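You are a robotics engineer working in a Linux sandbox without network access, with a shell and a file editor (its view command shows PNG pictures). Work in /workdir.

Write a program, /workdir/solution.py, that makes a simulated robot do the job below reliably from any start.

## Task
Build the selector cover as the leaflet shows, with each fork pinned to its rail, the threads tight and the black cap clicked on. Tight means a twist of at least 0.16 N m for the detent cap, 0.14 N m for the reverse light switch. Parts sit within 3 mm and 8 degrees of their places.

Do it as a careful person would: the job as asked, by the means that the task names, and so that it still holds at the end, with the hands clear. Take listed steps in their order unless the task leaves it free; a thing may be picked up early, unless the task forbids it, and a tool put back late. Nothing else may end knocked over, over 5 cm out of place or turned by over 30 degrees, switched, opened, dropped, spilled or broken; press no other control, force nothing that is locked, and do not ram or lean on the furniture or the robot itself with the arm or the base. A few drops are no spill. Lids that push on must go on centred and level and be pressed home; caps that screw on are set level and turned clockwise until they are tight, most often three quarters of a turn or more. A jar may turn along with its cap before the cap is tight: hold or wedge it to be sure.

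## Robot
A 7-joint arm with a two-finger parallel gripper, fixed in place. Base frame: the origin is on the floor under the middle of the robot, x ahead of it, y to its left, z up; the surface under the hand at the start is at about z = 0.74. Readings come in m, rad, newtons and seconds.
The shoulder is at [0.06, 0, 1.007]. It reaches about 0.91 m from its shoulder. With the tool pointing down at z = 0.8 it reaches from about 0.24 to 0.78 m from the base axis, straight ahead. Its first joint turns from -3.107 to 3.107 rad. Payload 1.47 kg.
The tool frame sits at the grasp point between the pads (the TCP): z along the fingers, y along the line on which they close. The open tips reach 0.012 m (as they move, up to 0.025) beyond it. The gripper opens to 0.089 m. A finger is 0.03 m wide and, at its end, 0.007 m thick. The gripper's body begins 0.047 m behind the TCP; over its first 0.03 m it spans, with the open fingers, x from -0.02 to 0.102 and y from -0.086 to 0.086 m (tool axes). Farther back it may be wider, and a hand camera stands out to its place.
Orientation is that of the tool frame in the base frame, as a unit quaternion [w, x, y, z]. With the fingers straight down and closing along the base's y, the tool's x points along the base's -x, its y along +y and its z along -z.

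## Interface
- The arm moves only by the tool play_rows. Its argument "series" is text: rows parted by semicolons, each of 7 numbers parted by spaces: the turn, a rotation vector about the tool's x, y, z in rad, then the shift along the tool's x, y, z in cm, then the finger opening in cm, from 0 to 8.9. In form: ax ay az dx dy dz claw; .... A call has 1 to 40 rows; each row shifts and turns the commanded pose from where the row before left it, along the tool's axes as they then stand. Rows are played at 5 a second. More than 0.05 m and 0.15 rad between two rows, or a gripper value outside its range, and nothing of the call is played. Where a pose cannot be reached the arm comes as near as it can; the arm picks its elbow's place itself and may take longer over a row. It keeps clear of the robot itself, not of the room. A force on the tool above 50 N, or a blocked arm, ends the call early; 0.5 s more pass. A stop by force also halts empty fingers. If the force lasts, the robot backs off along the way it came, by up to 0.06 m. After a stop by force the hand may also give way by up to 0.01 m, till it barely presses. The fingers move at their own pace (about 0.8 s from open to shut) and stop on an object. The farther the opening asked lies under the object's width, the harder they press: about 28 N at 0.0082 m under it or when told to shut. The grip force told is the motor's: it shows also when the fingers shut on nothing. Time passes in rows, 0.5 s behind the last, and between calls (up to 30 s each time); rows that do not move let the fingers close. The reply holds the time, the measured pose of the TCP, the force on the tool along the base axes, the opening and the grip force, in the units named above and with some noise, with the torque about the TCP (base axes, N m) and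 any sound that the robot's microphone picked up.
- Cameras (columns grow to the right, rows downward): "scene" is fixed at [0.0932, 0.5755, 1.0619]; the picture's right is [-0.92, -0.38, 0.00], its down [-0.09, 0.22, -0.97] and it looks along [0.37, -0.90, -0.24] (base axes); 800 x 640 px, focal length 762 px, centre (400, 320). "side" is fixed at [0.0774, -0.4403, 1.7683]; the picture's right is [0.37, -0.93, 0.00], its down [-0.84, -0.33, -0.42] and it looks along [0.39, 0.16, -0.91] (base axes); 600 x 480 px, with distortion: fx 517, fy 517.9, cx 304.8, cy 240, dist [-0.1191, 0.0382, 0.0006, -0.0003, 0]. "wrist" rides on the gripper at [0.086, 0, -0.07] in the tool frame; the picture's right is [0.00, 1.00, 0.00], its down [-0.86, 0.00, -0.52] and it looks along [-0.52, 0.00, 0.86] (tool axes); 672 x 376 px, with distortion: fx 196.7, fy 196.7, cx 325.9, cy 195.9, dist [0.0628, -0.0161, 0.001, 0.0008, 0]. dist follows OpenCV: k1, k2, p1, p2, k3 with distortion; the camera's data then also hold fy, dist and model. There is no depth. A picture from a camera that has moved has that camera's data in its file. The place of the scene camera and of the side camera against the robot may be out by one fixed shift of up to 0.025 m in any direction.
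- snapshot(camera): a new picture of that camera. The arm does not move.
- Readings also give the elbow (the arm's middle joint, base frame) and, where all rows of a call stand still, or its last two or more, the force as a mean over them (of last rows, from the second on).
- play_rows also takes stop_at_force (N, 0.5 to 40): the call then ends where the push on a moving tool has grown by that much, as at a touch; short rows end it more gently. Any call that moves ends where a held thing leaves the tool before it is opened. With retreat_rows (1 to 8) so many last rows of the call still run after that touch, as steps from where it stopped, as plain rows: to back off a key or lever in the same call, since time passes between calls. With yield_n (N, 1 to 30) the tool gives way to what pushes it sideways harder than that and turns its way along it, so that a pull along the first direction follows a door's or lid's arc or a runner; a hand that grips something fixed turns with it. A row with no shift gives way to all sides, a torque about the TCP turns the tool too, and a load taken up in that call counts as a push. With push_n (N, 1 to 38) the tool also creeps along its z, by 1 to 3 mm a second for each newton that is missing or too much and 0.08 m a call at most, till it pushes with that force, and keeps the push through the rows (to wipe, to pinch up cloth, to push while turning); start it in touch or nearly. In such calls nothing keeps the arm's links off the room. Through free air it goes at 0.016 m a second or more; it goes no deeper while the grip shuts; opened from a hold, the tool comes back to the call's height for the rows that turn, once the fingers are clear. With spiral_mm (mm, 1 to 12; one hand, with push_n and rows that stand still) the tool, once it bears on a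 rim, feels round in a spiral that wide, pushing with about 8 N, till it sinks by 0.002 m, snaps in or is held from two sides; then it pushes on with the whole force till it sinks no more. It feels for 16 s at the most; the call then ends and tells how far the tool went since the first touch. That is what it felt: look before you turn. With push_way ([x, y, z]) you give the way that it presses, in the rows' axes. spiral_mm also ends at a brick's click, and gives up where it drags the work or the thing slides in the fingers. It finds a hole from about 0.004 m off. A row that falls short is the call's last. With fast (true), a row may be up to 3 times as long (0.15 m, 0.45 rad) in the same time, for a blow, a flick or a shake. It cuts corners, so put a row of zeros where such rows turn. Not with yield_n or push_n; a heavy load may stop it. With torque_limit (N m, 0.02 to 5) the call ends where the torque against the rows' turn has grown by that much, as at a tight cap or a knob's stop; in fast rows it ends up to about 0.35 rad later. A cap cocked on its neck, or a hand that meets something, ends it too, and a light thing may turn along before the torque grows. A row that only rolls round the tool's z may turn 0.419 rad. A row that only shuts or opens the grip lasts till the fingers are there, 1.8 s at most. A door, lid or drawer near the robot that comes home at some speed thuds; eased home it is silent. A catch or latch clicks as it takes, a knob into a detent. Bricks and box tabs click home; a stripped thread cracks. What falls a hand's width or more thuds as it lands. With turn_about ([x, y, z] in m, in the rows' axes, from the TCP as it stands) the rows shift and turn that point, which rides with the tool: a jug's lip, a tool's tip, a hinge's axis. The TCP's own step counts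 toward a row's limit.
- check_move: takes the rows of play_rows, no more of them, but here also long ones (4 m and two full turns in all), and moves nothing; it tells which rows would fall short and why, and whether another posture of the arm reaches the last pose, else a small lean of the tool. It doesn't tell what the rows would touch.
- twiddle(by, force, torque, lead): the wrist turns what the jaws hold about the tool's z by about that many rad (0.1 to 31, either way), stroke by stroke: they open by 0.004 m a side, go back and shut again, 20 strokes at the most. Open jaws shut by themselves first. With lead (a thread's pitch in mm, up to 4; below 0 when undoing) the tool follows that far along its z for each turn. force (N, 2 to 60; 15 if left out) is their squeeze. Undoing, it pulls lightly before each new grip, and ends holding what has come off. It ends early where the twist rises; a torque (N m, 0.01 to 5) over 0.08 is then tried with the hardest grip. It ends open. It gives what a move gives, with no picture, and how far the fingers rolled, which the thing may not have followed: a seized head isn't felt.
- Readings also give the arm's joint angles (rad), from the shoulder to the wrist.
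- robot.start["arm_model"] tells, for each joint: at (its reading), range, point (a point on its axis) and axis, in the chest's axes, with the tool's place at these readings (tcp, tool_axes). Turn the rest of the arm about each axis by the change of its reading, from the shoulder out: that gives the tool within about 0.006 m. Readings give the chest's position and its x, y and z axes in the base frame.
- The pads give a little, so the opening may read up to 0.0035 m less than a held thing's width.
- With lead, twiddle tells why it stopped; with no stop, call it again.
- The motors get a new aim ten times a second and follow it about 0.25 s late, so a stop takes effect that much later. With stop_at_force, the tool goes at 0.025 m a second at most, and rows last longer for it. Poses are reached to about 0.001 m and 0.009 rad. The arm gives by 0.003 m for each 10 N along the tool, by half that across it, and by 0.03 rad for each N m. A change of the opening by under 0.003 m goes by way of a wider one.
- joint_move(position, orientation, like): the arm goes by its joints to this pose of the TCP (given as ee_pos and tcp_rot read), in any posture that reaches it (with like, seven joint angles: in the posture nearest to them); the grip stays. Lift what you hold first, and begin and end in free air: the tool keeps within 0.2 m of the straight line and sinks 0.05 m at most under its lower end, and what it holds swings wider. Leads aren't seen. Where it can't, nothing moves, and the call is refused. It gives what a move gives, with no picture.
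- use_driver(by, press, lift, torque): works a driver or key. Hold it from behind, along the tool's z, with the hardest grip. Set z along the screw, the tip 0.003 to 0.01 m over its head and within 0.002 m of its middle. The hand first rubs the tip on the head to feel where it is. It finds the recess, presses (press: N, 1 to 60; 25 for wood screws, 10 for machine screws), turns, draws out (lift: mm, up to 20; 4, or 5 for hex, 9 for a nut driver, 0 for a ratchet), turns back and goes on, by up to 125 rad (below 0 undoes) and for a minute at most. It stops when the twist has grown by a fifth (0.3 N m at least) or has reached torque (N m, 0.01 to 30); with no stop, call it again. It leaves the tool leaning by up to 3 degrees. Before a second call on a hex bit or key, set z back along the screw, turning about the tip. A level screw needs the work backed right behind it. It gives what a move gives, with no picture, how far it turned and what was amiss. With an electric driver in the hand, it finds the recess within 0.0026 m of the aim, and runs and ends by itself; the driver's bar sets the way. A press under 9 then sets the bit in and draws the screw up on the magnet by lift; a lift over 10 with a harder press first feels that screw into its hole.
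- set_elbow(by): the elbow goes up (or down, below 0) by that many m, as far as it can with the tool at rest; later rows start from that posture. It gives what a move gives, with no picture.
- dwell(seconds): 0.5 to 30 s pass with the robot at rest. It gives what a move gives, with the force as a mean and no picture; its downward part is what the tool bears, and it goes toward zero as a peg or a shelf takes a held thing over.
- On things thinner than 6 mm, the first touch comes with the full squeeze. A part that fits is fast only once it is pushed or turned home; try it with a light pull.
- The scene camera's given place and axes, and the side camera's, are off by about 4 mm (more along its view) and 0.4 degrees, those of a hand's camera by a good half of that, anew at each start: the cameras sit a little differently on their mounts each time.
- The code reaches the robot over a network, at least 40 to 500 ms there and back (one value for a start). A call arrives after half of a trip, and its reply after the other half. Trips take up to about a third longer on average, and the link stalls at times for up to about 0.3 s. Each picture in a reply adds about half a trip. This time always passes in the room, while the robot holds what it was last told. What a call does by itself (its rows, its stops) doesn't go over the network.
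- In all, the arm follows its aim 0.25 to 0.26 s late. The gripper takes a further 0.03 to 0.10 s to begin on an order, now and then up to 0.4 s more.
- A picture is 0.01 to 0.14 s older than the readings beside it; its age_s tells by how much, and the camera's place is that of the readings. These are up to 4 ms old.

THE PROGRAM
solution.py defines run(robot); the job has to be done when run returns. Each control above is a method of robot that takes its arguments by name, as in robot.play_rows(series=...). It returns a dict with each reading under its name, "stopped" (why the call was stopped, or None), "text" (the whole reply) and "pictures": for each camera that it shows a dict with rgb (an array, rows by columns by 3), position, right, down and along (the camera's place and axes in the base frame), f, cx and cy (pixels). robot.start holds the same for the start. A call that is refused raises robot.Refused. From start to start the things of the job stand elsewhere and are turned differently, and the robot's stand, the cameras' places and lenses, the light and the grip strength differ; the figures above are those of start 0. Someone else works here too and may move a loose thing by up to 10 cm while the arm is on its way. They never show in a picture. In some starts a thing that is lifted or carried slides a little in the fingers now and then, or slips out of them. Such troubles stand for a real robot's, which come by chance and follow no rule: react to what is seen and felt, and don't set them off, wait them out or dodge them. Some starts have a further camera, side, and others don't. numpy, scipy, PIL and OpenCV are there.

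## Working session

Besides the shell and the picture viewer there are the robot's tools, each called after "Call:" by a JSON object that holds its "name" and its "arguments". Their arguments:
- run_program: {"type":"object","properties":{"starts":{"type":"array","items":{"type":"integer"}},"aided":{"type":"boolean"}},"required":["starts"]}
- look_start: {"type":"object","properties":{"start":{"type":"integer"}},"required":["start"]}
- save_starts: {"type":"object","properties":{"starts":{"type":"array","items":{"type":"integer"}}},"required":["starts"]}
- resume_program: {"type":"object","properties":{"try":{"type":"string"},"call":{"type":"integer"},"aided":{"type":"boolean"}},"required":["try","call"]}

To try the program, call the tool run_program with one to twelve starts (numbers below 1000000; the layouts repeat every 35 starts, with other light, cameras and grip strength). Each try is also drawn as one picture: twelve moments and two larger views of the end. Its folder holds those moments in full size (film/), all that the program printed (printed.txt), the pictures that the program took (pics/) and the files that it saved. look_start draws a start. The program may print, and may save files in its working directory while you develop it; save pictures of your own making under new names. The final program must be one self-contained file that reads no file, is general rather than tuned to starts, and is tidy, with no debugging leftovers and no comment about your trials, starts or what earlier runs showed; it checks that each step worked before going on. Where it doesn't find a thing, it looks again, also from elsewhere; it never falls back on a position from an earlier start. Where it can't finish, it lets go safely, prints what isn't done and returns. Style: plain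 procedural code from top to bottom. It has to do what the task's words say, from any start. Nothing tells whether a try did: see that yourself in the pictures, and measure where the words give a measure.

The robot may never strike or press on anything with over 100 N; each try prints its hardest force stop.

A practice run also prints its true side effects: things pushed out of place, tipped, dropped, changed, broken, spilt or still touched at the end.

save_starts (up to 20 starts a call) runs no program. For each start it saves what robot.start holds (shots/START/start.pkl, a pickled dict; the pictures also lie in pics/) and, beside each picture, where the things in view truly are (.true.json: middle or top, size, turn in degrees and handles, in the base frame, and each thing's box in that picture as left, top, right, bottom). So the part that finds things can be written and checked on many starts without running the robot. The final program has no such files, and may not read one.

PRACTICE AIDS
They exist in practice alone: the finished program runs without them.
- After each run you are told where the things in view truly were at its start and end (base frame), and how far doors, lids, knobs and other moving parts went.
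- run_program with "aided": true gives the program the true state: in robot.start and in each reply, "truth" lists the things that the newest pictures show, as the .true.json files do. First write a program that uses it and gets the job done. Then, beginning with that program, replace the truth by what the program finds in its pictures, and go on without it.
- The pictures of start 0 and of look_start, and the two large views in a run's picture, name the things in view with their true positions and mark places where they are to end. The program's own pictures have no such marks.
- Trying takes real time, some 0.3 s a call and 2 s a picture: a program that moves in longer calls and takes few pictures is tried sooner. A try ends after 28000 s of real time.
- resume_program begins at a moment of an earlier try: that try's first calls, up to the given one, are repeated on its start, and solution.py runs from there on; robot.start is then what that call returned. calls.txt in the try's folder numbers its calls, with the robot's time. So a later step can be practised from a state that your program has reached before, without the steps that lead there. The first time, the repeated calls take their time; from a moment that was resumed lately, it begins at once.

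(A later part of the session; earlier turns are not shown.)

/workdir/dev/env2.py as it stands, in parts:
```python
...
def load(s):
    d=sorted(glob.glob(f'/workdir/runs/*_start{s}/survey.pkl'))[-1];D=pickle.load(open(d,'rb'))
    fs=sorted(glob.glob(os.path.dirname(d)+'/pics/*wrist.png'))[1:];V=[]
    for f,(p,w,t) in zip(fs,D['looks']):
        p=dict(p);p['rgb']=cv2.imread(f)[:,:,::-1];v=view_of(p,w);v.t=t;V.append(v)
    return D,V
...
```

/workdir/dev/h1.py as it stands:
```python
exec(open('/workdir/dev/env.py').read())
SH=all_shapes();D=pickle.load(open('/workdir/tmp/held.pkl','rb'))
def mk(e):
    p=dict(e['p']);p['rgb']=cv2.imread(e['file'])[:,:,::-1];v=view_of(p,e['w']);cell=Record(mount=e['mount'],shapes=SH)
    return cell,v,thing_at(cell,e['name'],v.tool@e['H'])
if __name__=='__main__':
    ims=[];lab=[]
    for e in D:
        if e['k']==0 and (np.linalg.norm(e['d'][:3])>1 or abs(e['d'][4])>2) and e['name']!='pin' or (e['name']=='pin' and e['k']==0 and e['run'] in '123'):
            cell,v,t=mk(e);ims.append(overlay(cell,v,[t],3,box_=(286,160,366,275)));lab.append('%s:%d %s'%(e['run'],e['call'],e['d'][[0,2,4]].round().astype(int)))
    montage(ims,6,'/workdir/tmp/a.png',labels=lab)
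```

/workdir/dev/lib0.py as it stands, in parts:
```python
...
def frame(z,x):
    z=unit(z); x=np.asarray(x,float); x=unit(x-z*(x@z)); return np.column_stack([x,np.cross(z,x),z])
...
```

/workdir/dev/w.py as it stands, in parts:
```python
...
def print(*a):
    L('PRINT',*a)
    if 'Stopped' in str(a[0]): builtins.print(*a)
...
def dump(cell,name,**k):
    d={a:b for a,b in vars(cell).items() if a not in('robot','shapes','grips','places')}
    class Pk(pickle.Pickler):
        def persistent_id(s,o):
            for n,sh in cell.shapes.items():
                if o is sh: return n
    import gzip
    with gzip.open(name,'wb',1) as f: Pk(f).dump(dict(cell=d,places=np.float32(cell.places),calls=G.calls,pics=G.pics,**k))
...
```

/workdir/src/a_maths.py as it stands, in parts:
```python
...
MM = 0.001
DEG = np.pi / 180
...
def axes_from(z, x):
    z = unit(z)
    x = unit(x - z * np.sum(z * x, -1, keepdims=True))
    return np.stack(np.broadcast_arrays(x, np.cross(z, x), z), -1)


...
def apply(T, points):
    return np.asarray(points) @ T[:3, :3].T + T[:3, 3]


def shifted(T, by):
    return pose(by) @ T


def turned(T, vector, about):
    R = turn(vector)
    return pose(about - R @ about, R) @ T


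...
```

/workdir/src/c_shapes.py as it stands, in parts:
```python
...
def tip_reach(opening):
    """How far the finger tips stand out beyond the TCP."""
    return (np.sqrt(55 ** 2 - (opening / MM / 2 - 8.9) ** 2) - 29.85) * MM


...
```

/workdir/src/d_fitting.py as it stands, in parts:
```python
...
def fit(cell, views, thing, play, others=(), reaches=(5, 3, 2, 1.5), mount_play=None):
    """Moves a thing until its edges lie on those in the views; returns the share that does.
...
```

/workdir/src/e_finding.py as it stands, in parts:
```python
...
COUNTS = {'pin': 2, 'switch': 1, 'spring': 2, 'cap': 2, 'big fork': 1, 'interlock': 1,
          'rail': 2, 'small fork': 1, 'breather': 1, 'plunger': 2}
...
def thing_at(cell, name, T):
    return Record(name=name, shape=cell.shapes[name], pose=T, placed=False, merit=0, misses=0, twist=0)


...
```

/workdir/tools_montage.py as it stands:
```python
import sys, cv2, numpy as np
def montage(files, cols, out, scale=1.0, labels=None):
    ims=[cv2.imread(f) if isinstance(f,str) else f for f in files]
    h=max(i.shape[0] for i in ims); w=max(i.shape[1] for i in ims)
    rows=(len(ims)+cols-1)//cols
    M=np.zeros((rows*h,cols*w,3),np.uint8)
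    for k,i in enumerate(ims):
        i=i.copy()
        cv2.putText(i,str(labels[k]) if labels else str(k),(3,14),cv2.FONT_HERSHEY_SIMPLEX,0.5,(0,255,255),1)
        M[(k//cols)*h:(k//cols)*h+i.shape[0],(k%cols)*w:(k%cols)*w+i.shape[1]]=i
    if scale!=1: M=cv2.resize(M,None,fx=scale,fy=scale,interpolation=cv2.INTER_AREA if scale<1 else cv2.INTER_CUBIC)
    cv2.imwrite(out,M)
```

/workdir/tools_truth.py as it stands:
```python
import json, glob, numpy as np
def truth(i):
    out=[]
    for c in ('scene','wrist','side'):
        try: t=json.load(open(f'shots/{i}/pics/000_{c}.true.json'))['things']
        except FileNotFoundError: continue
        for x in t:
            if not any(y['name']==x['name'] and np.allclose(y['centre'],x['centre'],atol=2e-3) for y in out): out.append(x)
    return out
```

View /workdir/tmp/a.png

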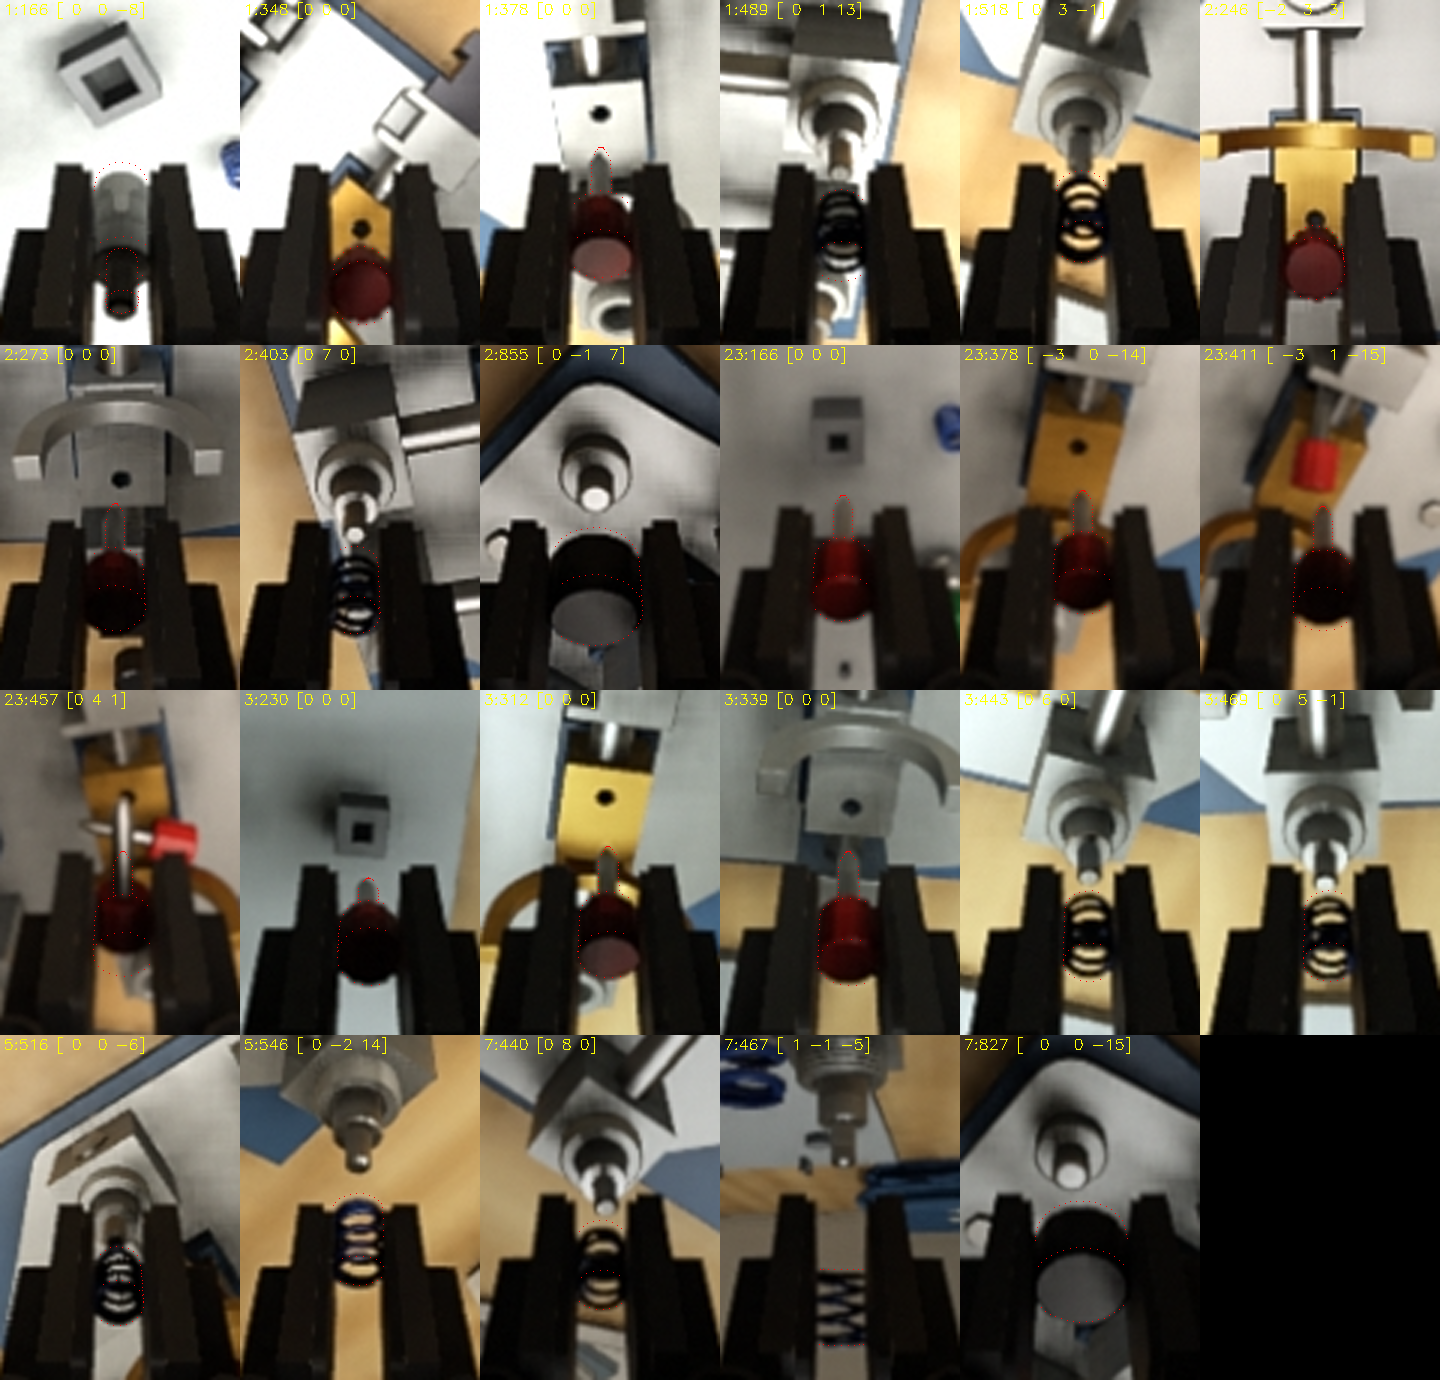

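```bash
cd /workdir; cat > dev/h2.py <<'EOF'
exec(open('/workdir/dev/h1.py').read().split("if __name__")[0])
def hyps(cell,view,part,width):
    R=view.tool[:3,:3];pad=apply(view.tool,(tip_reach(width)-0.005)*Z);sag=axes_from(R[:,1],-Z);frame=np.kron(np.eye(2),sag);out=[]
    for slide,swing in [(0,0),(2.5,0),(5,0),(8,0)]+[(0,s*a) for a in (7,15,25,37,50,70) for s in (-1,1)]:
        slid=bool(slide or swing)
        errors=[(0.5+1*slid)*MM,(0.5+0.3*slid)*MM,0.15*MM,0.3*DEG,0.3*DEG,(0.7+3*slid)*DEG]
        g=thing_at(cell,part.name,shifted(turned(part.pose,swing*DEG*R[:,1],pad),slide*MM*sag[:,0]))
        s=fit(cell,[view],g,frame@np.diag(np.square(errors))@frame.T,reaches=(3,2,1.5,1.5))
        out.append((slide,swing,s,getattr(g,'outline',0),g.pose))
    return out
res=[]
bad={('6',327),('6',337),('6',345),('23',419),('23',427),('23',457),('0',174)}
for e in D:
    if e['k'] and (e['run'],e['call']) not in bad: continue
    cell,v,t=mk(e);R=v.tool[:3,:3];pad=apply(v.tool,(tip_reach(e['w'])-0.005)*Z);true=t.pose
    for case in [(0,0),(4,0),(0,12),(0,-12)] if (e['run'],e['call']) not in bad else [None]:
        if case: t.pose=shifted(turned(true,-case[1]*DEG*R[:,1],pad),case[0]*MM*Z)
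        res.append(dict(id=e['run']+':%d'%e['call'],name=e['name'],case=case,true=true,tool=v.tool,h=hyps(cell,v,t,e['w'])))
pickle.dump(res,open('/workdir/tmp/hyp.pkl','wb'))
EOF
export OMP_NUM_THREADS=1 OPENBLAS_NUM_THREADS=1; time python dev/h2.py; cat > dev/h3.py <<'EOF'
exec(open('/workdir/dev/env.py').read())
res=pickle.load(open('/workdir/tmp/hyp.pkl','rb'))
def err(r,T):
    k=0.06*Y if r['name']=='rail' else 0*Z
    return np.linalg.norm(apply(T,k)-apply(r['true'],k))*1000
for name in COUNTS:
    print(name,end=': ')
    for case in [(0,0),(4,0),(0,12),(0,-12)]:
        R=[r for r in res if r['name']==name and r['case']==case];g=[];ok=0
        for r in R:
            ev=np.array([(h[2]-0.45)*h[3] for h in r['h']]);far=[i for i,h in enumerate(r['h']) if i and err(dict(r,true=r['h'][0][4]),h[4])>1.5];k=max(far,key=lambda i:ev[i])
            g.append(ev[k]-ev[0]);ok+=err(r,r['h'][k][4])<1.5
        print(case,np.percentile(g,[0,25,50,75,100]).round().astype(int),'ok %d/%d'%(ok,len(R)) if case!=(0,0) else 's0 %.2f..%.2f'%(min(r['h'][0][2] for r in R),max(r['h'][0][2] for r in R)),end=' | ')
    print()
for r in res:
    if r['case'] is None:
        ev=np.array([(h[2]-0.45)*h[3] for h in r['h']]);k=ev.argmax();print(r['id'],r['h'][k][:2],'s0 %.2f s %.2f gain %.0f'%(r['h'][0][2],r['h'][k][2],ev[k]-ev[0]))
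EOF
python dev/h3.py
```

```text
pin: (0, 0) [-11   1   6  14  16] s0 0.37..0.73 | (4, 0) [11 30 33 40 53] ok 16/19 | (0, 12) [-5  4 12 16 42] ok 5/19 | (0, -12) [ 2 11 19 23 37] ok 7/19 | 
switch: (0, 0) [-54 -33 -27 -27 -10] s0 0.48..0.68 | (4, 0) [ 60  82  88  94 131] ok 5/5 | (0, 12) [ 55  64  91  99 103] ok 5/5 | (0, -12) [ 39  44  57  94 144] ok 4/5 | 
spring: (0, 0) [ 0 11 14 22 26] s0 0.32..0.64 | (4, 0) [ 8 12 13 15 19] ok 0/10 | (0, 12) [-4  6  9 18 27] ok 2/10 | (0, -12) [ 9 12 16 20 32] ok 1/10 | 
cap: (0, 0) [-88 -35 -20 -16   1] s0 0.65..0.80 | (4, 0) [ 39  83 107 113 124] ok 9/9 | (0, 12) [ 60  79  80  93 102] ok 9/9 | (0, -12) [ 45  77  92  97 117] ok 8/9 | 
big fork: (0, 0) [-258 -244 -103  -51   22] s0 0.62..0.82 | (4, 0) [ 94 158 176 317 371] ok 9/9 | (0, 12) [119 128 158 168 363] ok 5/9 | (0, -12) [ 25 103 134 179 278] ok 5/9 | 
interlock: (0, 0) [-64 -52 -41 -20 -10] s0 0.54..0.70 | (4, 0) [14 65 71 77 79] ok 5/6 | (0, 12) [21 68 85 89 94] ok 6/6 | (0, -12) [44 64 71 76 86] ok 6/6 | 
rail: (0, 0) [-94 -31 -26  -7 140] s0 0.34..0.78 | (4, 0) [ 38  72 128 144 182] ok 13/17 | (0, 12) [ 63  75 120 165 220] ok 7/17 | (0, -12) [ 36 100 171 190 242] ok 2/17 | 
small fork: (0, 0) [-184 -174 -154 -130  -87] s0 0.66..0.75 | (4, 0) [ 69 150 221 241 261] ok 8/8 | (0, 12) [ 68 123 172 262 308] ok 6/8 | (0, -12) [ 15 103 170 192 220] ok 6/8 | 
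breather: (0, 0) [-1  3 14 27 33] s0 0.27..0.63 | (4, 0) [18 18 21 28 41] ok 2/4 | (0, 12) [20 21 23 25 27] ok 1/4 | (0, -12) [11 19 25 34 50] ok 1/4 | 
plunger: (0, 0) [-19  -6   2   4  27] s0 0.26..0.76 | (4, 0) [ 9 25 36 41 64] ok 11/12 | (0, 12) [ 2 22 24 28 43] ok 9/12 | (0, -12) [ 2 24 25 31 39] ok 10/12 | 
0:174 (0, -37) s0 0.23 s 0.35 gain 56
23:419 (0, 7) s0 0.44 s 0.46 gain 2
23:427 (0, 7) s0 0.50 s 0.55 gain 7
23:457 (8, 0) s0 0.35 s 0.56 gain 24
6:327 (0, 25) s0 0.34 s 0.53 gain 20
6:337 (0, 50) s0 0.33 s 0.61 gain 34
6:345 (0, 70) s0 0.32 s 0.54 gain 25
real	0m51.705s
user	0m40.635s
sys	0m0.237s
```

```bash
cd /workdir; wc -l src/*.py; ls dev; df -h . | tail -1; free -m
```

```text
   84 src/a_maths.py
  117 src/b_solids.py
  117 src/c_shapes.py
  146 src/d_fitting.py
  360 src/e_finding.py
  142 src/f_arm.py
   84 src/g_moving.py
  204 src/h_looking.py
  147 src/i_planning.py
  177 src/j_handling.py
  298 src/k_building.py
 1876 total
arm0.py
b.sh
boards.py
boards2.py
both.sh
build.sh
cam.py
chk.py
chk33.py
col.py
col2.py
ed.py
env.py
env2.py
ex1.py
ex2.py
ex3.py
ex4.py
fitcover.py
fitparts.py
h1.py
h2.py
h3.py
held_ds.py
leaf.py
lg.sh
lib0.py
lib1.py
m1.py
mech0.py
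mkmounts.py
odd.py
parts.py
refine.py
s1.py
sh.py
sum.sh
t1.py
t2.py
t3.py
t4.py
t5.py
v1.py
v2.py
v3.py
v4.py
vw.py
w.py
x1.py
z.py
/dev/vda        252G  3.2G   79G   4% /
               total        used        free      shared  buff/cache   available
Mem:            3984         350        3501          13         367        3633
Swap:              0           0           0
```

```bash
cd /workdir; cat src/a_maths.py src/b_solids.py
```

```text
"""Builds the selector cover.

The hand camera surveys the bench and shape models are fitted to the edges in its pictures.
Each part is then picked, measured in the hand, fitted by touch and checked.
Shapes are given in millimetres; everything else is in metres, radians and newtons.
"""
from functools import cache
from types import SimpleNamespace as Record

import cv2
import numpy as np
from scipy import sparse
from scipy.spatial import ConvexHull
from scipy.spatial.transform import Rotation

MM = 0.001
DEG = np.pi / 180
X, Y, Z = np.eye(3)
TABLE = 0.74


class Setback(Exception):
    """A step did not go as planned."""


# ---------------------------------------------------------------- poses

def unit(v):
    v = np.asarray(v, float)
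    return v / (np.linalg.norm(v, axis=-1, keepdims=True) + 1e-12)


def wrap(angle):
    return (angle + np.pi) % (2 * np.pi) - np.pi


def turn(vector):
    return Rotation.from_rotvec(vector).as_matrix()


def turn_of(matrix):
    return Rotation.from_matrix(matrix).as_rotvec()


def pose(place=(0, 0, 0), axes=np.eye(3)):
    place, axes = np.asarray(place, float), np.asarray(axes, float)
    T = np.zeros(np.broadcast_shapes(place.shape[:-1], axes.shape[:-2]) + (4, 4))
    T[..., :3, :3], T[..., :3, 3], T[..., 3, 3] = axes, place, 1
    return T


def axes_from(z, x):
    z = unit(z)
    x = unit(x - z * np.sum(z * x, -1, keepdims=True))
    return np.stack(np.broadcast_arrays(x, np.cross(z, x), z), -1)


def inverse(T):
    return np.linalg.inv(T)


def apply(T, points):
    return np.asarray(points) @ T[:3, :3].T + T[:3, 3]


def shifted(T, by):
    return pose(by) @ T


def turned(T, vector, about):
    R = turn(vector)
    return pose(about - R @ about, R) @ T


def heading(angle):
    return np.stack([np.cos(angle), np.sin(angle), np.zeros_like(angle)], -1)


def bearing(v):
    return np.arctan2(v[..., 1], v[..., 0])


def gap_between(A, B):
    return np.linalg.norm(A[:3, 3] - B[:3, 3]), np.linalg.norm(turn_of(A[:3, :3].T @ B[:3, :3]))


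# ---------------------------------------------------------------- solids

def circle(radius, sides=24):
    return radius * 2 / (1 + np.cos(np.pi / sides)) * heading(np.arange(sides) * 2 * np.pi / sides)[:, :2]


def solid(corners, paint):
    return Record(corners=np.asarray(corners, float) * MM, paint=paint, hole=False)


def prism(outline, low, high, paint):
    return solid([(x, y, z) for x, y in outline for z in (low, high)], paint)


def box(xs, ys, zs, paint):
    return prism([(x, y) for x in xs for y in ys], *zs, paint)


def lathe(profile, paint, at=(0, 0), along=2):
    """A round piece along the x, y or z axis (0, 1, 2), from pairs of radius and height."""
    return solid([np.insert(p + at, along, height) for radius, height in profile for p in circle(radius)], paint)


def rod(radius, ends, paint, at=(0, 0), along=2):
    return lathe([(radius, end) for end in ends], paint, at, along)


def hexagon(radius, ends, paint, at=(0, 0), phase=0):
    return prism(radius * heading(np.arange(phase, 360, 60) * DEG)[:, :2] + at, *ends, paint)


def bore(radius, ends, at=(0, 0), along=2):
    """A hole: it shows as its rims only."""
    piece = rod(radius, ends, 'hole', at, along)
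    piece.hole = True
    return piece


def depth_in(shape, points):
    """How far each point lies inside each solid of a shape (below 0: outside)."""
    return -np.maximum.reduceat(points @ shape.planes[:, :3].T + shape.planes[:, 3], shape.firsts, axis=-1)


def edges_of(hull, spacing):
    """Samples along a hull's edges: place, stretch, and the normals of the two faces."""
    rows = []
    for face, (triangle, others) in enumerate(zip(hull.simplices, hull.neighbors)):
        for k, other in enumerate(others):
            n1, n2 = hull.equations[[face, other], :3]
            if other > face and n1 @ n2 < 0.9999:
                a, b = hull.points[np.delete(triangle, k)]
                count = max(1, round(np.linalg.norm(b - a) / spacing))
                rows += [(a + (b - a) * (i + 0.5) / count, (b - a) / count, n1, n2) for i in range(count)]
    return np.array(rows)


def skin_of(hull, spacing):
    """Samples over a hull's faces: place and normal."""
    a, b, c = hull.points[hull.simplices].transpose(1, 0, 2)
    areas = np.cumsum(np.linalg.norm(np.cross(b - a, c - a), axis=1) / 2)
    count = int(areas[-1] / spacing ** 2) + 4
    face = np.searchsorted(areas, (np.arange(count) + 0.5) / count * areas[-1])
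    u, v = (np.outer([0.7548777, 0.5698403], np.arange(count) + 1) % 1)[..., None]
    u, v = np.where(u + v > 1, (1 - u, 1 - v), (u, v))
    return np.stack([a[face] + u * (b - a)[face] + v * (c - a)[face], hull.equations[face, :3]], 1)


def shape_of(pieces, spacing=2.0):
    """Joins convex pieces and samples the edges and faces that stay on the outside."""
    solids = [p for p in pieces if not p.hole]
    hulls = [ConvexHull(p.corners) for p in solids]
    planes = [np.unique(h.equations.round(7), axis=0) for h in hulls]
    shape = Record(solids=solids, planes=np.vstack(planes).astype(np.float32),
                   firsts=np.cumsum([0] + [len(p) for p in planes[:-1]]),
                   corners=np.vstack([p.corners for p in solids]))
    edges, skins, paints = [], [], []
    for piece, hull in zip(solids, hulls):
        rows = edges_of(hull, spacing * MM)
        across = np.cross(unit(rows[:, 1]), rows[:, 2])
        probes = rows[:, None, 0] + 0.15 * MM * (heading(np.arange(7.5, 360, 15) * DEG)[:, :2] @ np.stack([rows[:, 2], across], 1))
        filled = np.array([(depth_in(shape, p).max(1) > 0).mean() for p in probes])
        smooth = np.sum(rows[:, 2] * rows[:, 3], 1) > 0.95
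        edges.append(rows[np.where(smooth, filled < 0.6, (abs(filled - 0.5) > 0.06) & (filled < 0.95))])
        skin = skin_of(hull, 1.3 * spacing * MM)
        skins.append(skin[depth_in(shape, skin[:, 0] + 0.3 * MM * skin[:, 1]).max(1) < 0])
        paints += [piece.paint] * len(skins[-1])
    for piece in pieces:
        if piece.hole:
            hull = ConvexHull(piece.corners)
            rows = edges_of(hull, spacing * MM)
            rows = rows[np.sum(rows[:, 2] * rows[:, 3], 1) < 0.95]
            axis = unit(piece.corners[-1] - piece.corners[len(piece.corners) // 2 - 1])
            outward = axis * np.sign((rows[:, 0] - piece.corners.mean(0)) @ axis)[:, None]
            rows[:, 2], rows[:, 3] = outward, np.zeros(3)
            edges.append(rows[depth_in(shape, rows[:, 0] + 0.5 * MM * outward).max(1) < 0])
    shape.edges, shape.skin, shape.paints = np.vstack(edges), np.vstack(skins), np.array(paints)
    shape.smooth = np.sum(shape.edges[:, 2] * shape.edges[:, 3], 1) > 0.95
    shape.middle = (shape.corners.min(0) + shape.corners.max(0)) / 2
    shape.radius = np.linalg.norm(shape.corners - shape.middle, axis=1).max()
    return shape


def hidden_by(shape, points, eye):
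    """Which points the shape hides from the eye (all in the shape's frame)."""
    hidden = np.zeros(len(points), bool)
    ways = unit(eye - points)
    offset = shape.middle - points
    near = np.linalg.norm(offset - ways * np.maximum(np.sum(offset * ways, 1), 0)[:, None], axis=1) < shape.radius
    above = np.float32(points[near]) @ shape.planes[:, :3].T + (shape.planes[:, 3] + np.float32(0.2 * MM))
    rate = np.float32(ways[near]) @ shape.planes[:, :3].T + np.float32(1e-9)
    crossing = -above / rate
    enter = np.maximum.reduceat(np.where(rate < 0, crossing, 0), shape.firsts, axis=1)
    leave = np.minimum.reduceat(np.where(rate > 0, crossing, 1), shape.firsts, axis=1)
    hidden[near] = (np.maximum(enter, 0) < leave).any(1)
    return hidden
```

```bash
cd /workdir; cat src/c_shapes.py src/d_fitting.py
```

```text
# ---------------------------------------------------------------- the hand

def tip_reach(opening):
    """How far the finger tips stand out beyond the TCP."""
    return (np.sqrt(55 ** 2 - (opening / MM / 2 - 8.9) ** 2) - 29.85) * MM


def hand_pieces(opening):
    """The pads and ribs of the fingers, their links, the gripper's body and the camera."""
    inner, tip = opening / MM / 2, tip_reach(opening) / MM
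    pad = [(x, y, z) for x, z in ((-12, 0), (12, 0), (-15, -3), (15, -3), (-15, -45), (15, -45)) for y in (0, 7)]
    rib = [(x, y, z) for x in (-9, 9) for y in (0, 13) for z in (-10, -45)]
    link = [(x, y, z) for x in (-16, 16) for y, z in ((0, -42), (16, -40), (36, -60), (36, -72), (0, -72))]
    fingers = [solid((np.array(part) + [0, inner, tip]) * [1, side, 1], 'hand') for part in (pad, rib, link) for side in (-1, 1)]
    body = [(x * side, y, z) for x, z in ((27, -47), (40, -77), (40, -160)) for side in (-1, 1) for y in (-55, 55)]
    return fingers + [solid(body, 'hand'), box((68, 102), (-22, 22), (-95, -52), 'hand')]


# ---------------------------------------------------------------- the parts

def cover_pieces():
    """Origin under the middle of the base; the rails run along y and go in from -y."""
    half = [(52, -67.7), (103.8, -58.7), (109.7, -51.5), (109.7, 6), (106, 14), (55.8, 67.8)]
    pieces = [box((-115, 115), (-75, 75), (0, 11.3), 'blue'),
              prism([(s * x, y) for x, y in half for s in (-1, 1)], 11.3, 18.3, 'grey'),
              rod(12.7, (18.3, 29.8), 'grey', (-90, -38)), bore(7.3, (17, 29.8), (-90, -38)),
              rod(10, (18.3, 25.7), 'grey', (90, -38)), rod(4.7, (25.7, 35), 'grey', (90, -38))]
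    for s in (-1, 1):
        x = 34 * s
        pieces += [box((x - 15.3, x + 15.3), (-33.3, 11.3), (18.3, 27.3), 'blue'),
                   box((27.8 * s, 47.7 * s), (-61.8, -44.2), (18.3, 53.7), 'grey'),
                   box((20.3 * s, 27.8 * s), (-58.5, -47.5), (18.3, 34.5), 'grey'),
                   box((x - 15, x + 15), (36, 64.2), (18.3, 53.8), 'grey'),
                   rod(10, (53.8, 62), 'grey', (x, 50)), bore(7, (50, 62), (x, 50)),
                   bore(6.2, (-61.8, -44.2), (x, 40), 1), bore(6.2, (36, 64.2), (x, 40), 1),
                   hexagon(5.2, (18.3, 21.6), 'grey', (91.7 * s, 2.1), 30)]
        for t in (-1, 1):
            pieces += [box((x + 12.85 * t, x + 15.3 * t), (-33.3, 11.3), (27.3, 31), 'blue'),
                       box((x - 12.85, x + 12.85), (-11 + 19.85 * t, -11 + 22.3 * t), (27.3, 31), 'blue'),
                       box((20.3 * s, 27.8 * s), (-53 + 5.5 * t, -53 + 8.8 * t), (18.3, 53.7), 'grey')]
    return pieces


def fork_pieces(radius, paint):
    """Origin under the middle of the hub; the prongs stand at its +y end."""
    centre, radii = 26 + radius, (radius - 5.8, radius - 0.2)
    arc = np.linspace(np.pi, 2 * np.pi, 13)
    bow = [solid([(r * np.cos(a), y, centre + r * np.sin(a)) for r in radii for a in ends for y in (12.2, 17.8)], paint)
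           for ends in zip(arc, arc[1:])]
    tips = [box(s * np.array(radii), (12.2, 17.8), (centre, centre + 8.8), paint) for s in (-1, 1)]
    return [box((-12, 12), (-19, 19), (0, 24), paint), box((-7.5, 7.5), (12.2, 17.8), (24, 28), paint),
            bore(6.1, (-19, 19), (0, 12), 1), bore(2.4, (0, 24), (0, -10)), *bow, *tips]


def rail_pieces():
    """Origin on the axis where the head ends; the shaft runs along +y, the pin hole along z."""
    return [rod(6, (0, 108.5), 'steel', along=1), rod(5, (108.5, 115.5), 'steel', along=1),
            lathe([(6, 115.5), (6, 127), (3.2, 130)], 'steel', along=1), bore(2.5, (-5.7, 5.7), (0, 41)),
            box((-9.8, 9.8), (-7.8, 0), (-8.7, 8.7), 'black'), box((-6, 6), (-17, -7.8), (-8.7, 8.7), 'black'),
            box((-9.8, 9.8), (-24.8, -17), (-8.7, 8.7), 'black')]


def round_pieces():
    """The turned parts by name; each stands on its origin, with its axis along z."""
    return {
        'pin': [lathe([(0.8, 0), (2.3, 4.4), (2.3, 23.5)], 'steel'), rod(6.3, (23.5, 35), 'red')],
        'plunger': [lathe([(1.1, 0), (5.9, 4.9), (5.9, 28)], 'steel'), rod(2.9, (28, 38), 'steel')],
        'spring': [rod(5.2, (0.5, 15.5), 'navy')],
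        'cap': [rod(14.3, (0, 18.5), 'gold'), rod(13.9, (18.5, 38), 'gold'), bore(11.3, (0, 18))],
        'breather': [rod(9.8, (0, 14.5), 'black'), bore(5.7, (0, 10))],
        'interlock': [lathe([(5, 9.8), (7, 11), (7, 43), (5, 44.2)], 'gold'),
                      lathe([(3, 0), (5, 2), (5, 9.8)], 'gold'), lathe([(5, 44.2), (5, 52), (3, 54)], 'gold')],
        'switch': [rod(5.5, (0, 10.3), 'steel'), hexagon(13.8, (10.3, 22), 'steel'), rod(9.8, (22, 32.7), 'green'),
                   box((-4.5, -3.5), (-3, 3), (32.7, 40), 'gold'), box((3.5, 4.5), (-3, 3), (32.7, 40), 'gold')]}


def block(middle, half, heights):
    return box(*[(m - h, m + h) for m, h in zip(middle, half)], heights, 'grey')


def socket(middle, outer, inner, top):
    wall = (outer - inner) / 2
    return [block(middle + s * (inner + wall) * way, half, (10, top))
            for s in (-1, 1) for way, half in ((X[:2], (wall, outer)), (Y[:2], (inner, wall)))]


def cradle(middle, way, top):
    return [block(middle + s * 8.2 * way[:2], 2.7 - 0.7 * way[:2], (10, top)) for s in (-1, 1)]


def board_pieces(s):
    """A parts board with its holders; `s` is 1 for the left board and -1 for the right one."""
    pieces = [block((0, 0), (119.5, 114.2), (0, 10)), rod(8.8, (10, 17.3), 'grey', (-20 * s, 70)),
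              rod(2.3, (10, 16), 'grey', (-35 * s, -15)),
              *socket((25 * s, -15), 11.3, 6.5, 22), *socket((85 * s, -15), 7.9, 2.9, 26),
              *cradle((-90 * s, 45), X, 18), *cradle((-90 * s, -30), X, 18)]
    if s > 0:
        return pieces + cradle((9, -80), Y, 21) + cradle((51, -80), Y, 21)
    return pieces + socket((-70, -80), 11.3, 6.5, 21)


def leaflet_pieces():
    """Origin under the middle of the card's lower edge; it leans back toward +y."""
    steps = np.linspace((0, 4), (147, 264), 23)
    card = [solid([(x, y + t, z) for x in (-210, 210) for y, z in ends for t in (0, 2)], 'grey') for ends in zip(steps, steps[1:])]
    return card + [box((-209, 209), (2, 162), (0, 3), 'grey')]


def all_shapes():
    shapes = {name: shape_of(pieces, 1.5) for name, pieces in round_pieces().items()}
    shapes.update({'big fork': shape_of(fork_pieces(28, 'gold')), 'small fork': shape_of(fork_pieces(22, 'grey')),
                   'rail': shape_of(rail_pieces()), 'cover': shape_of(cover_pieces(), 3),
                   'left board': shape_of(board_pieces(1), 4), 'right board': shape_of(board_pieces(-1), 4),
                   'leaflet': shape_of(leaflet_pieces(), 8)})
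    return shapes


# ---------------------------------------------------------------- fitting shapes to pictures

CAMERA = pose([0.0856, 0, -0.0704], axes_from([-0.5171, 0, 0.8559], Y))


def view_of(picture, opening):
    """A hand camera picture with its lens, its stated pose and the pixels that the hand leaves free."""
    right, along = np.array(picture['right']), np.array(picture['along'])
    view = Record(rgb=np.ascontiguousarray(picture['rgb']), dist=picture.get('dist', np.zeros(5)),
                  stated=pose(picture['position'], axes_from(along, right)), opening=opening,
                  focal=np.array([picture['f'], picture.get('fy', picture['f'])]),
                  centre=np.array([picture['cx'], picture['cy']]))
    view.tool = view.stated @ inverse(CAMERA)
    view.free = np.ones(view.rgb.shape[:2], np.uint8)
    for piece in hand_pieces(opening)[:-1]:
        draw(view, view.free, apply(inverse(CAMERA), piece.corners), 0)
    return view


def draw(view, canvas, corners, value):
    """Fills the outline of a convex piece whose corners are given in the camera's frame."""
    if len(corners) < 20:
        corners = np.linspace(corners[:, None], corners[None], 9).reshape(-1, 3)
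    ahead = corners[corners[:, 2] > 0.015]
    if len(ahead):
        cv2.fillConvexPoly(canvas, cv2.convexHull(project(view, ahead).round().astype(np.int32)), value)


def project(view, points):
    """Pixels of points that are given in the camera's frame."""
    k1, k2, p1, p2 = view.dist[:4]
    depth = np.maximum(points[..., 2], 0.005)
    x, y = points[..., 0] / depth, points[..., 1] / depth
    r2 = np.minimum(x * x + y * y, 4.0)
    gain = 1 + r2 * (k1 + k2 * r2) + 2 * (p1 * y + p2 * x) * (r2 < 4)
    return np.stack([x * gain + p2 * r2, y * gain + p1 * r2], -1) * view.focal + view.centre


def eye_of(cell, view):
    return view.stated @ cell.mount


def pixels_of(cell, view, points):
    return project(view, apply(inverse(eye_of(cell, view)), points))


def sample(image, pixels, smooth=True):
    """Values of an image at any array of pixels; zero outside of it."""
    flat = np.float32(pixels).reshape(-1, 2)
    grid = np.resize(flat, (len(flat) // 512 + 1, 512, 2))
    values = cv2.remap(image, grid, None, cv2.INTER_LINEAR if smooth else cv2.INTER_NEAREST)
    return values.reshape((-1,) + image.shape[2:])[:len(flat)].reshape(pixels.shape[:-1] + image.shape[2:])


def in_sight(cell, view, points, things):
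    """Which points are in the picture, with neither the hand nor one of the things in front."""
    clear = sample(view.free, pixels_of(cell, view, points), False) > 0
    eye = eye_of(cell, view)[:3, 3]
    for thing in things:
        back = inverse(thing.pose)
        clear[clear] = ~hidden_by(thing.shape, apply(back, points[clear]), apply(back, eye))
    return clear


def facing_edges(shape, eye):
    """Edge samples that are turned toward an eye given in the shape's frame."""
    front = np.einsum('ik,ijk->ij', eye - shape.edges[:, 0], shape.edges[:, 2:]) > 0
    return np.flatnonzero(np.where(shape.smooth, front[:, 0] != front[:, 1], front.any(1)))


def seen_edges(cell, view, thing, others):
    index = facing_edges(thing.shape, apply(inverse(thing.pose), eye_of(cell, view)[:3, 3]))
    return index[in_sight(cell, view, apply(thing.pose, thing.shape.edges[index, 0]), [thing, *others])]


def match_edges(cell, view, thing, index, reach):
    """Searches across each edge sample for the nearest step in colour, up to `reach` pixels."""
    eye = eye_of(cell, view)
    points = apply(thing.pose, thing.shape.edges[index, 0])
    stretch = thing.shape.edges[index, 1] @ thing.pose[:3, :3].T
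    across = unit(np.cross(points - eye[:3, 3], stretch))
    here, aside, ahead = pixels_of(cell, view, np.stack([points, points + across * 1e-4, points + stretch]))
    normal = unit((ahead - here)[:, ::-1] * [1, -1])
    scale = np.sum((aside - here) * normal, 1) / 1e-4
    steps = np.arange(-reach - 1, reach + 1.1, 0.5)
    line = here[:, None] + steps[:, None] * normal[:, None]
    beside = 0.7 * unit(ahead - here)[:, None]
    colours = sum(np.float32(sample(view.rgb, line + k * beside)) for k in (-1, 0, 1)) / 3
    slope = np.linalg.norm(colours[:, 2:] - colours[:, :-2], axis=2) / np.sqrt(colours[:, 1:-1].mean(2) + 20)
    before, peak, after = slope[:, :-2], slope[:, 1:-1], slope[:, 2:]
    merit = ((peak >= before) & (peak > after)) * np.sqrt(peak) * np.exp(-(steps[2:-2] / reach) ** 2)
    best = (np.arange(len(index)), merit.argmax(1))
    fine = 0.25 * (after[best] - before[best]) / np.maximum(2 * peak[best] - before[best] - after[best], 1e-6)
    strength = np.where(merit[best] > 0, peak[best] ** 2 / (peak[best] ** 2 + 1), 0)
    return Record(points=points, across=across * scale[:, None], eye=eye, strength=strength,
                  off=steps[2:-2][best[1]] + np.clip(fine, -0.25, 0.25),
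                  length=np.minimum(np.linalg.norm(ahead - here, axis=1), 3))


def nudged(T, step, about):
    return shifted(turned(T, step[3:], about), step[:3])


def fit(cell, views, thing, play, others=(), reaches=(5, 3, 2, 1.5), mount_play=None):
    """Moves a thing until its edges lie on those in the views; returns the share that does.

    `play` is the 6 x 6 covariance of its pose (shift, then turn about its middle, in base axes).
    With `mount_play` the camera's seat on the hand is corrected along with it.
    """
    size = 6 if mount_play is None else 12
    prior = np.zeros((size, size))
    prior[:6, :6] = np.linalg.inv(play)
    if mount_play is not None:
        prior[6:, 6:] = np.linalg.inv(mount_play)
    moved, support = np.zeros(size), 0.0
    for stage, reach in enumerate(reaches):
        if stage % 2 == 0:
            seen = [(view, seen_edges(cell, view, thing, others)) for view in views]
        found = [match_edges(cell, view, thing, index, reach) for view, index in seen if len(index)]
        if not found:
            return 0.0
        middle = apply(thing.pose, thing.shape.middle)
        J = np.vstack([np.hstack([m.across, np.cross(m.points - middle, m.across), -m.across @ m.eye[:3, :3],
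                                  np.cross(m.across, m.points - m.eye[:3, 3]) @ m.eye[:3, :3]])[:, :size] for m in found])
        off, strength, length = (np.concatenate([getattr(m, k) for m in found]) for k in ('off', 'strength', 'length'))
        step = np.zeros(size)
        for width in np.array([0.7, 0.45, 0.3, 0.3]) * reach:
            weight = 0.2 * strength * length / (1 + ((off - J @ step) / width) ** 2) ** 2
            information = prior + J.T @ (J * weight[:, None])
            step = np.linalg.solve(information, J.T @ (weight * off) - prior @ moved)
        moved += step
        thing.pose = nudged(thing.pose, step[:6], middle)
        if mount_play is not None:
            cell.mount = cell.mount @ pose(step[6:9], turn(step[9:]))
        support = np.sum(length * strength * np.exp(-(off - J @ step) ** 2)) / length.sum()
        thing.doubt, thing.outline = np.linalg.inv(information)[:6, :6], length.sum()
    return support


def spread(shift, tilt=0.0, yaw=None, lift=None):
    """Covariance of a pose from its likely errors in millimetres and degrees."""
    errors = [shift * MM, shift * MM, (shift if lift is None else lift) * MM,
              tilt * DEG, tilt * DEG, (tilt if yaw is None else yaw) * DEG]
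    return np.diag(np.square(errors) + 1e-12)
```

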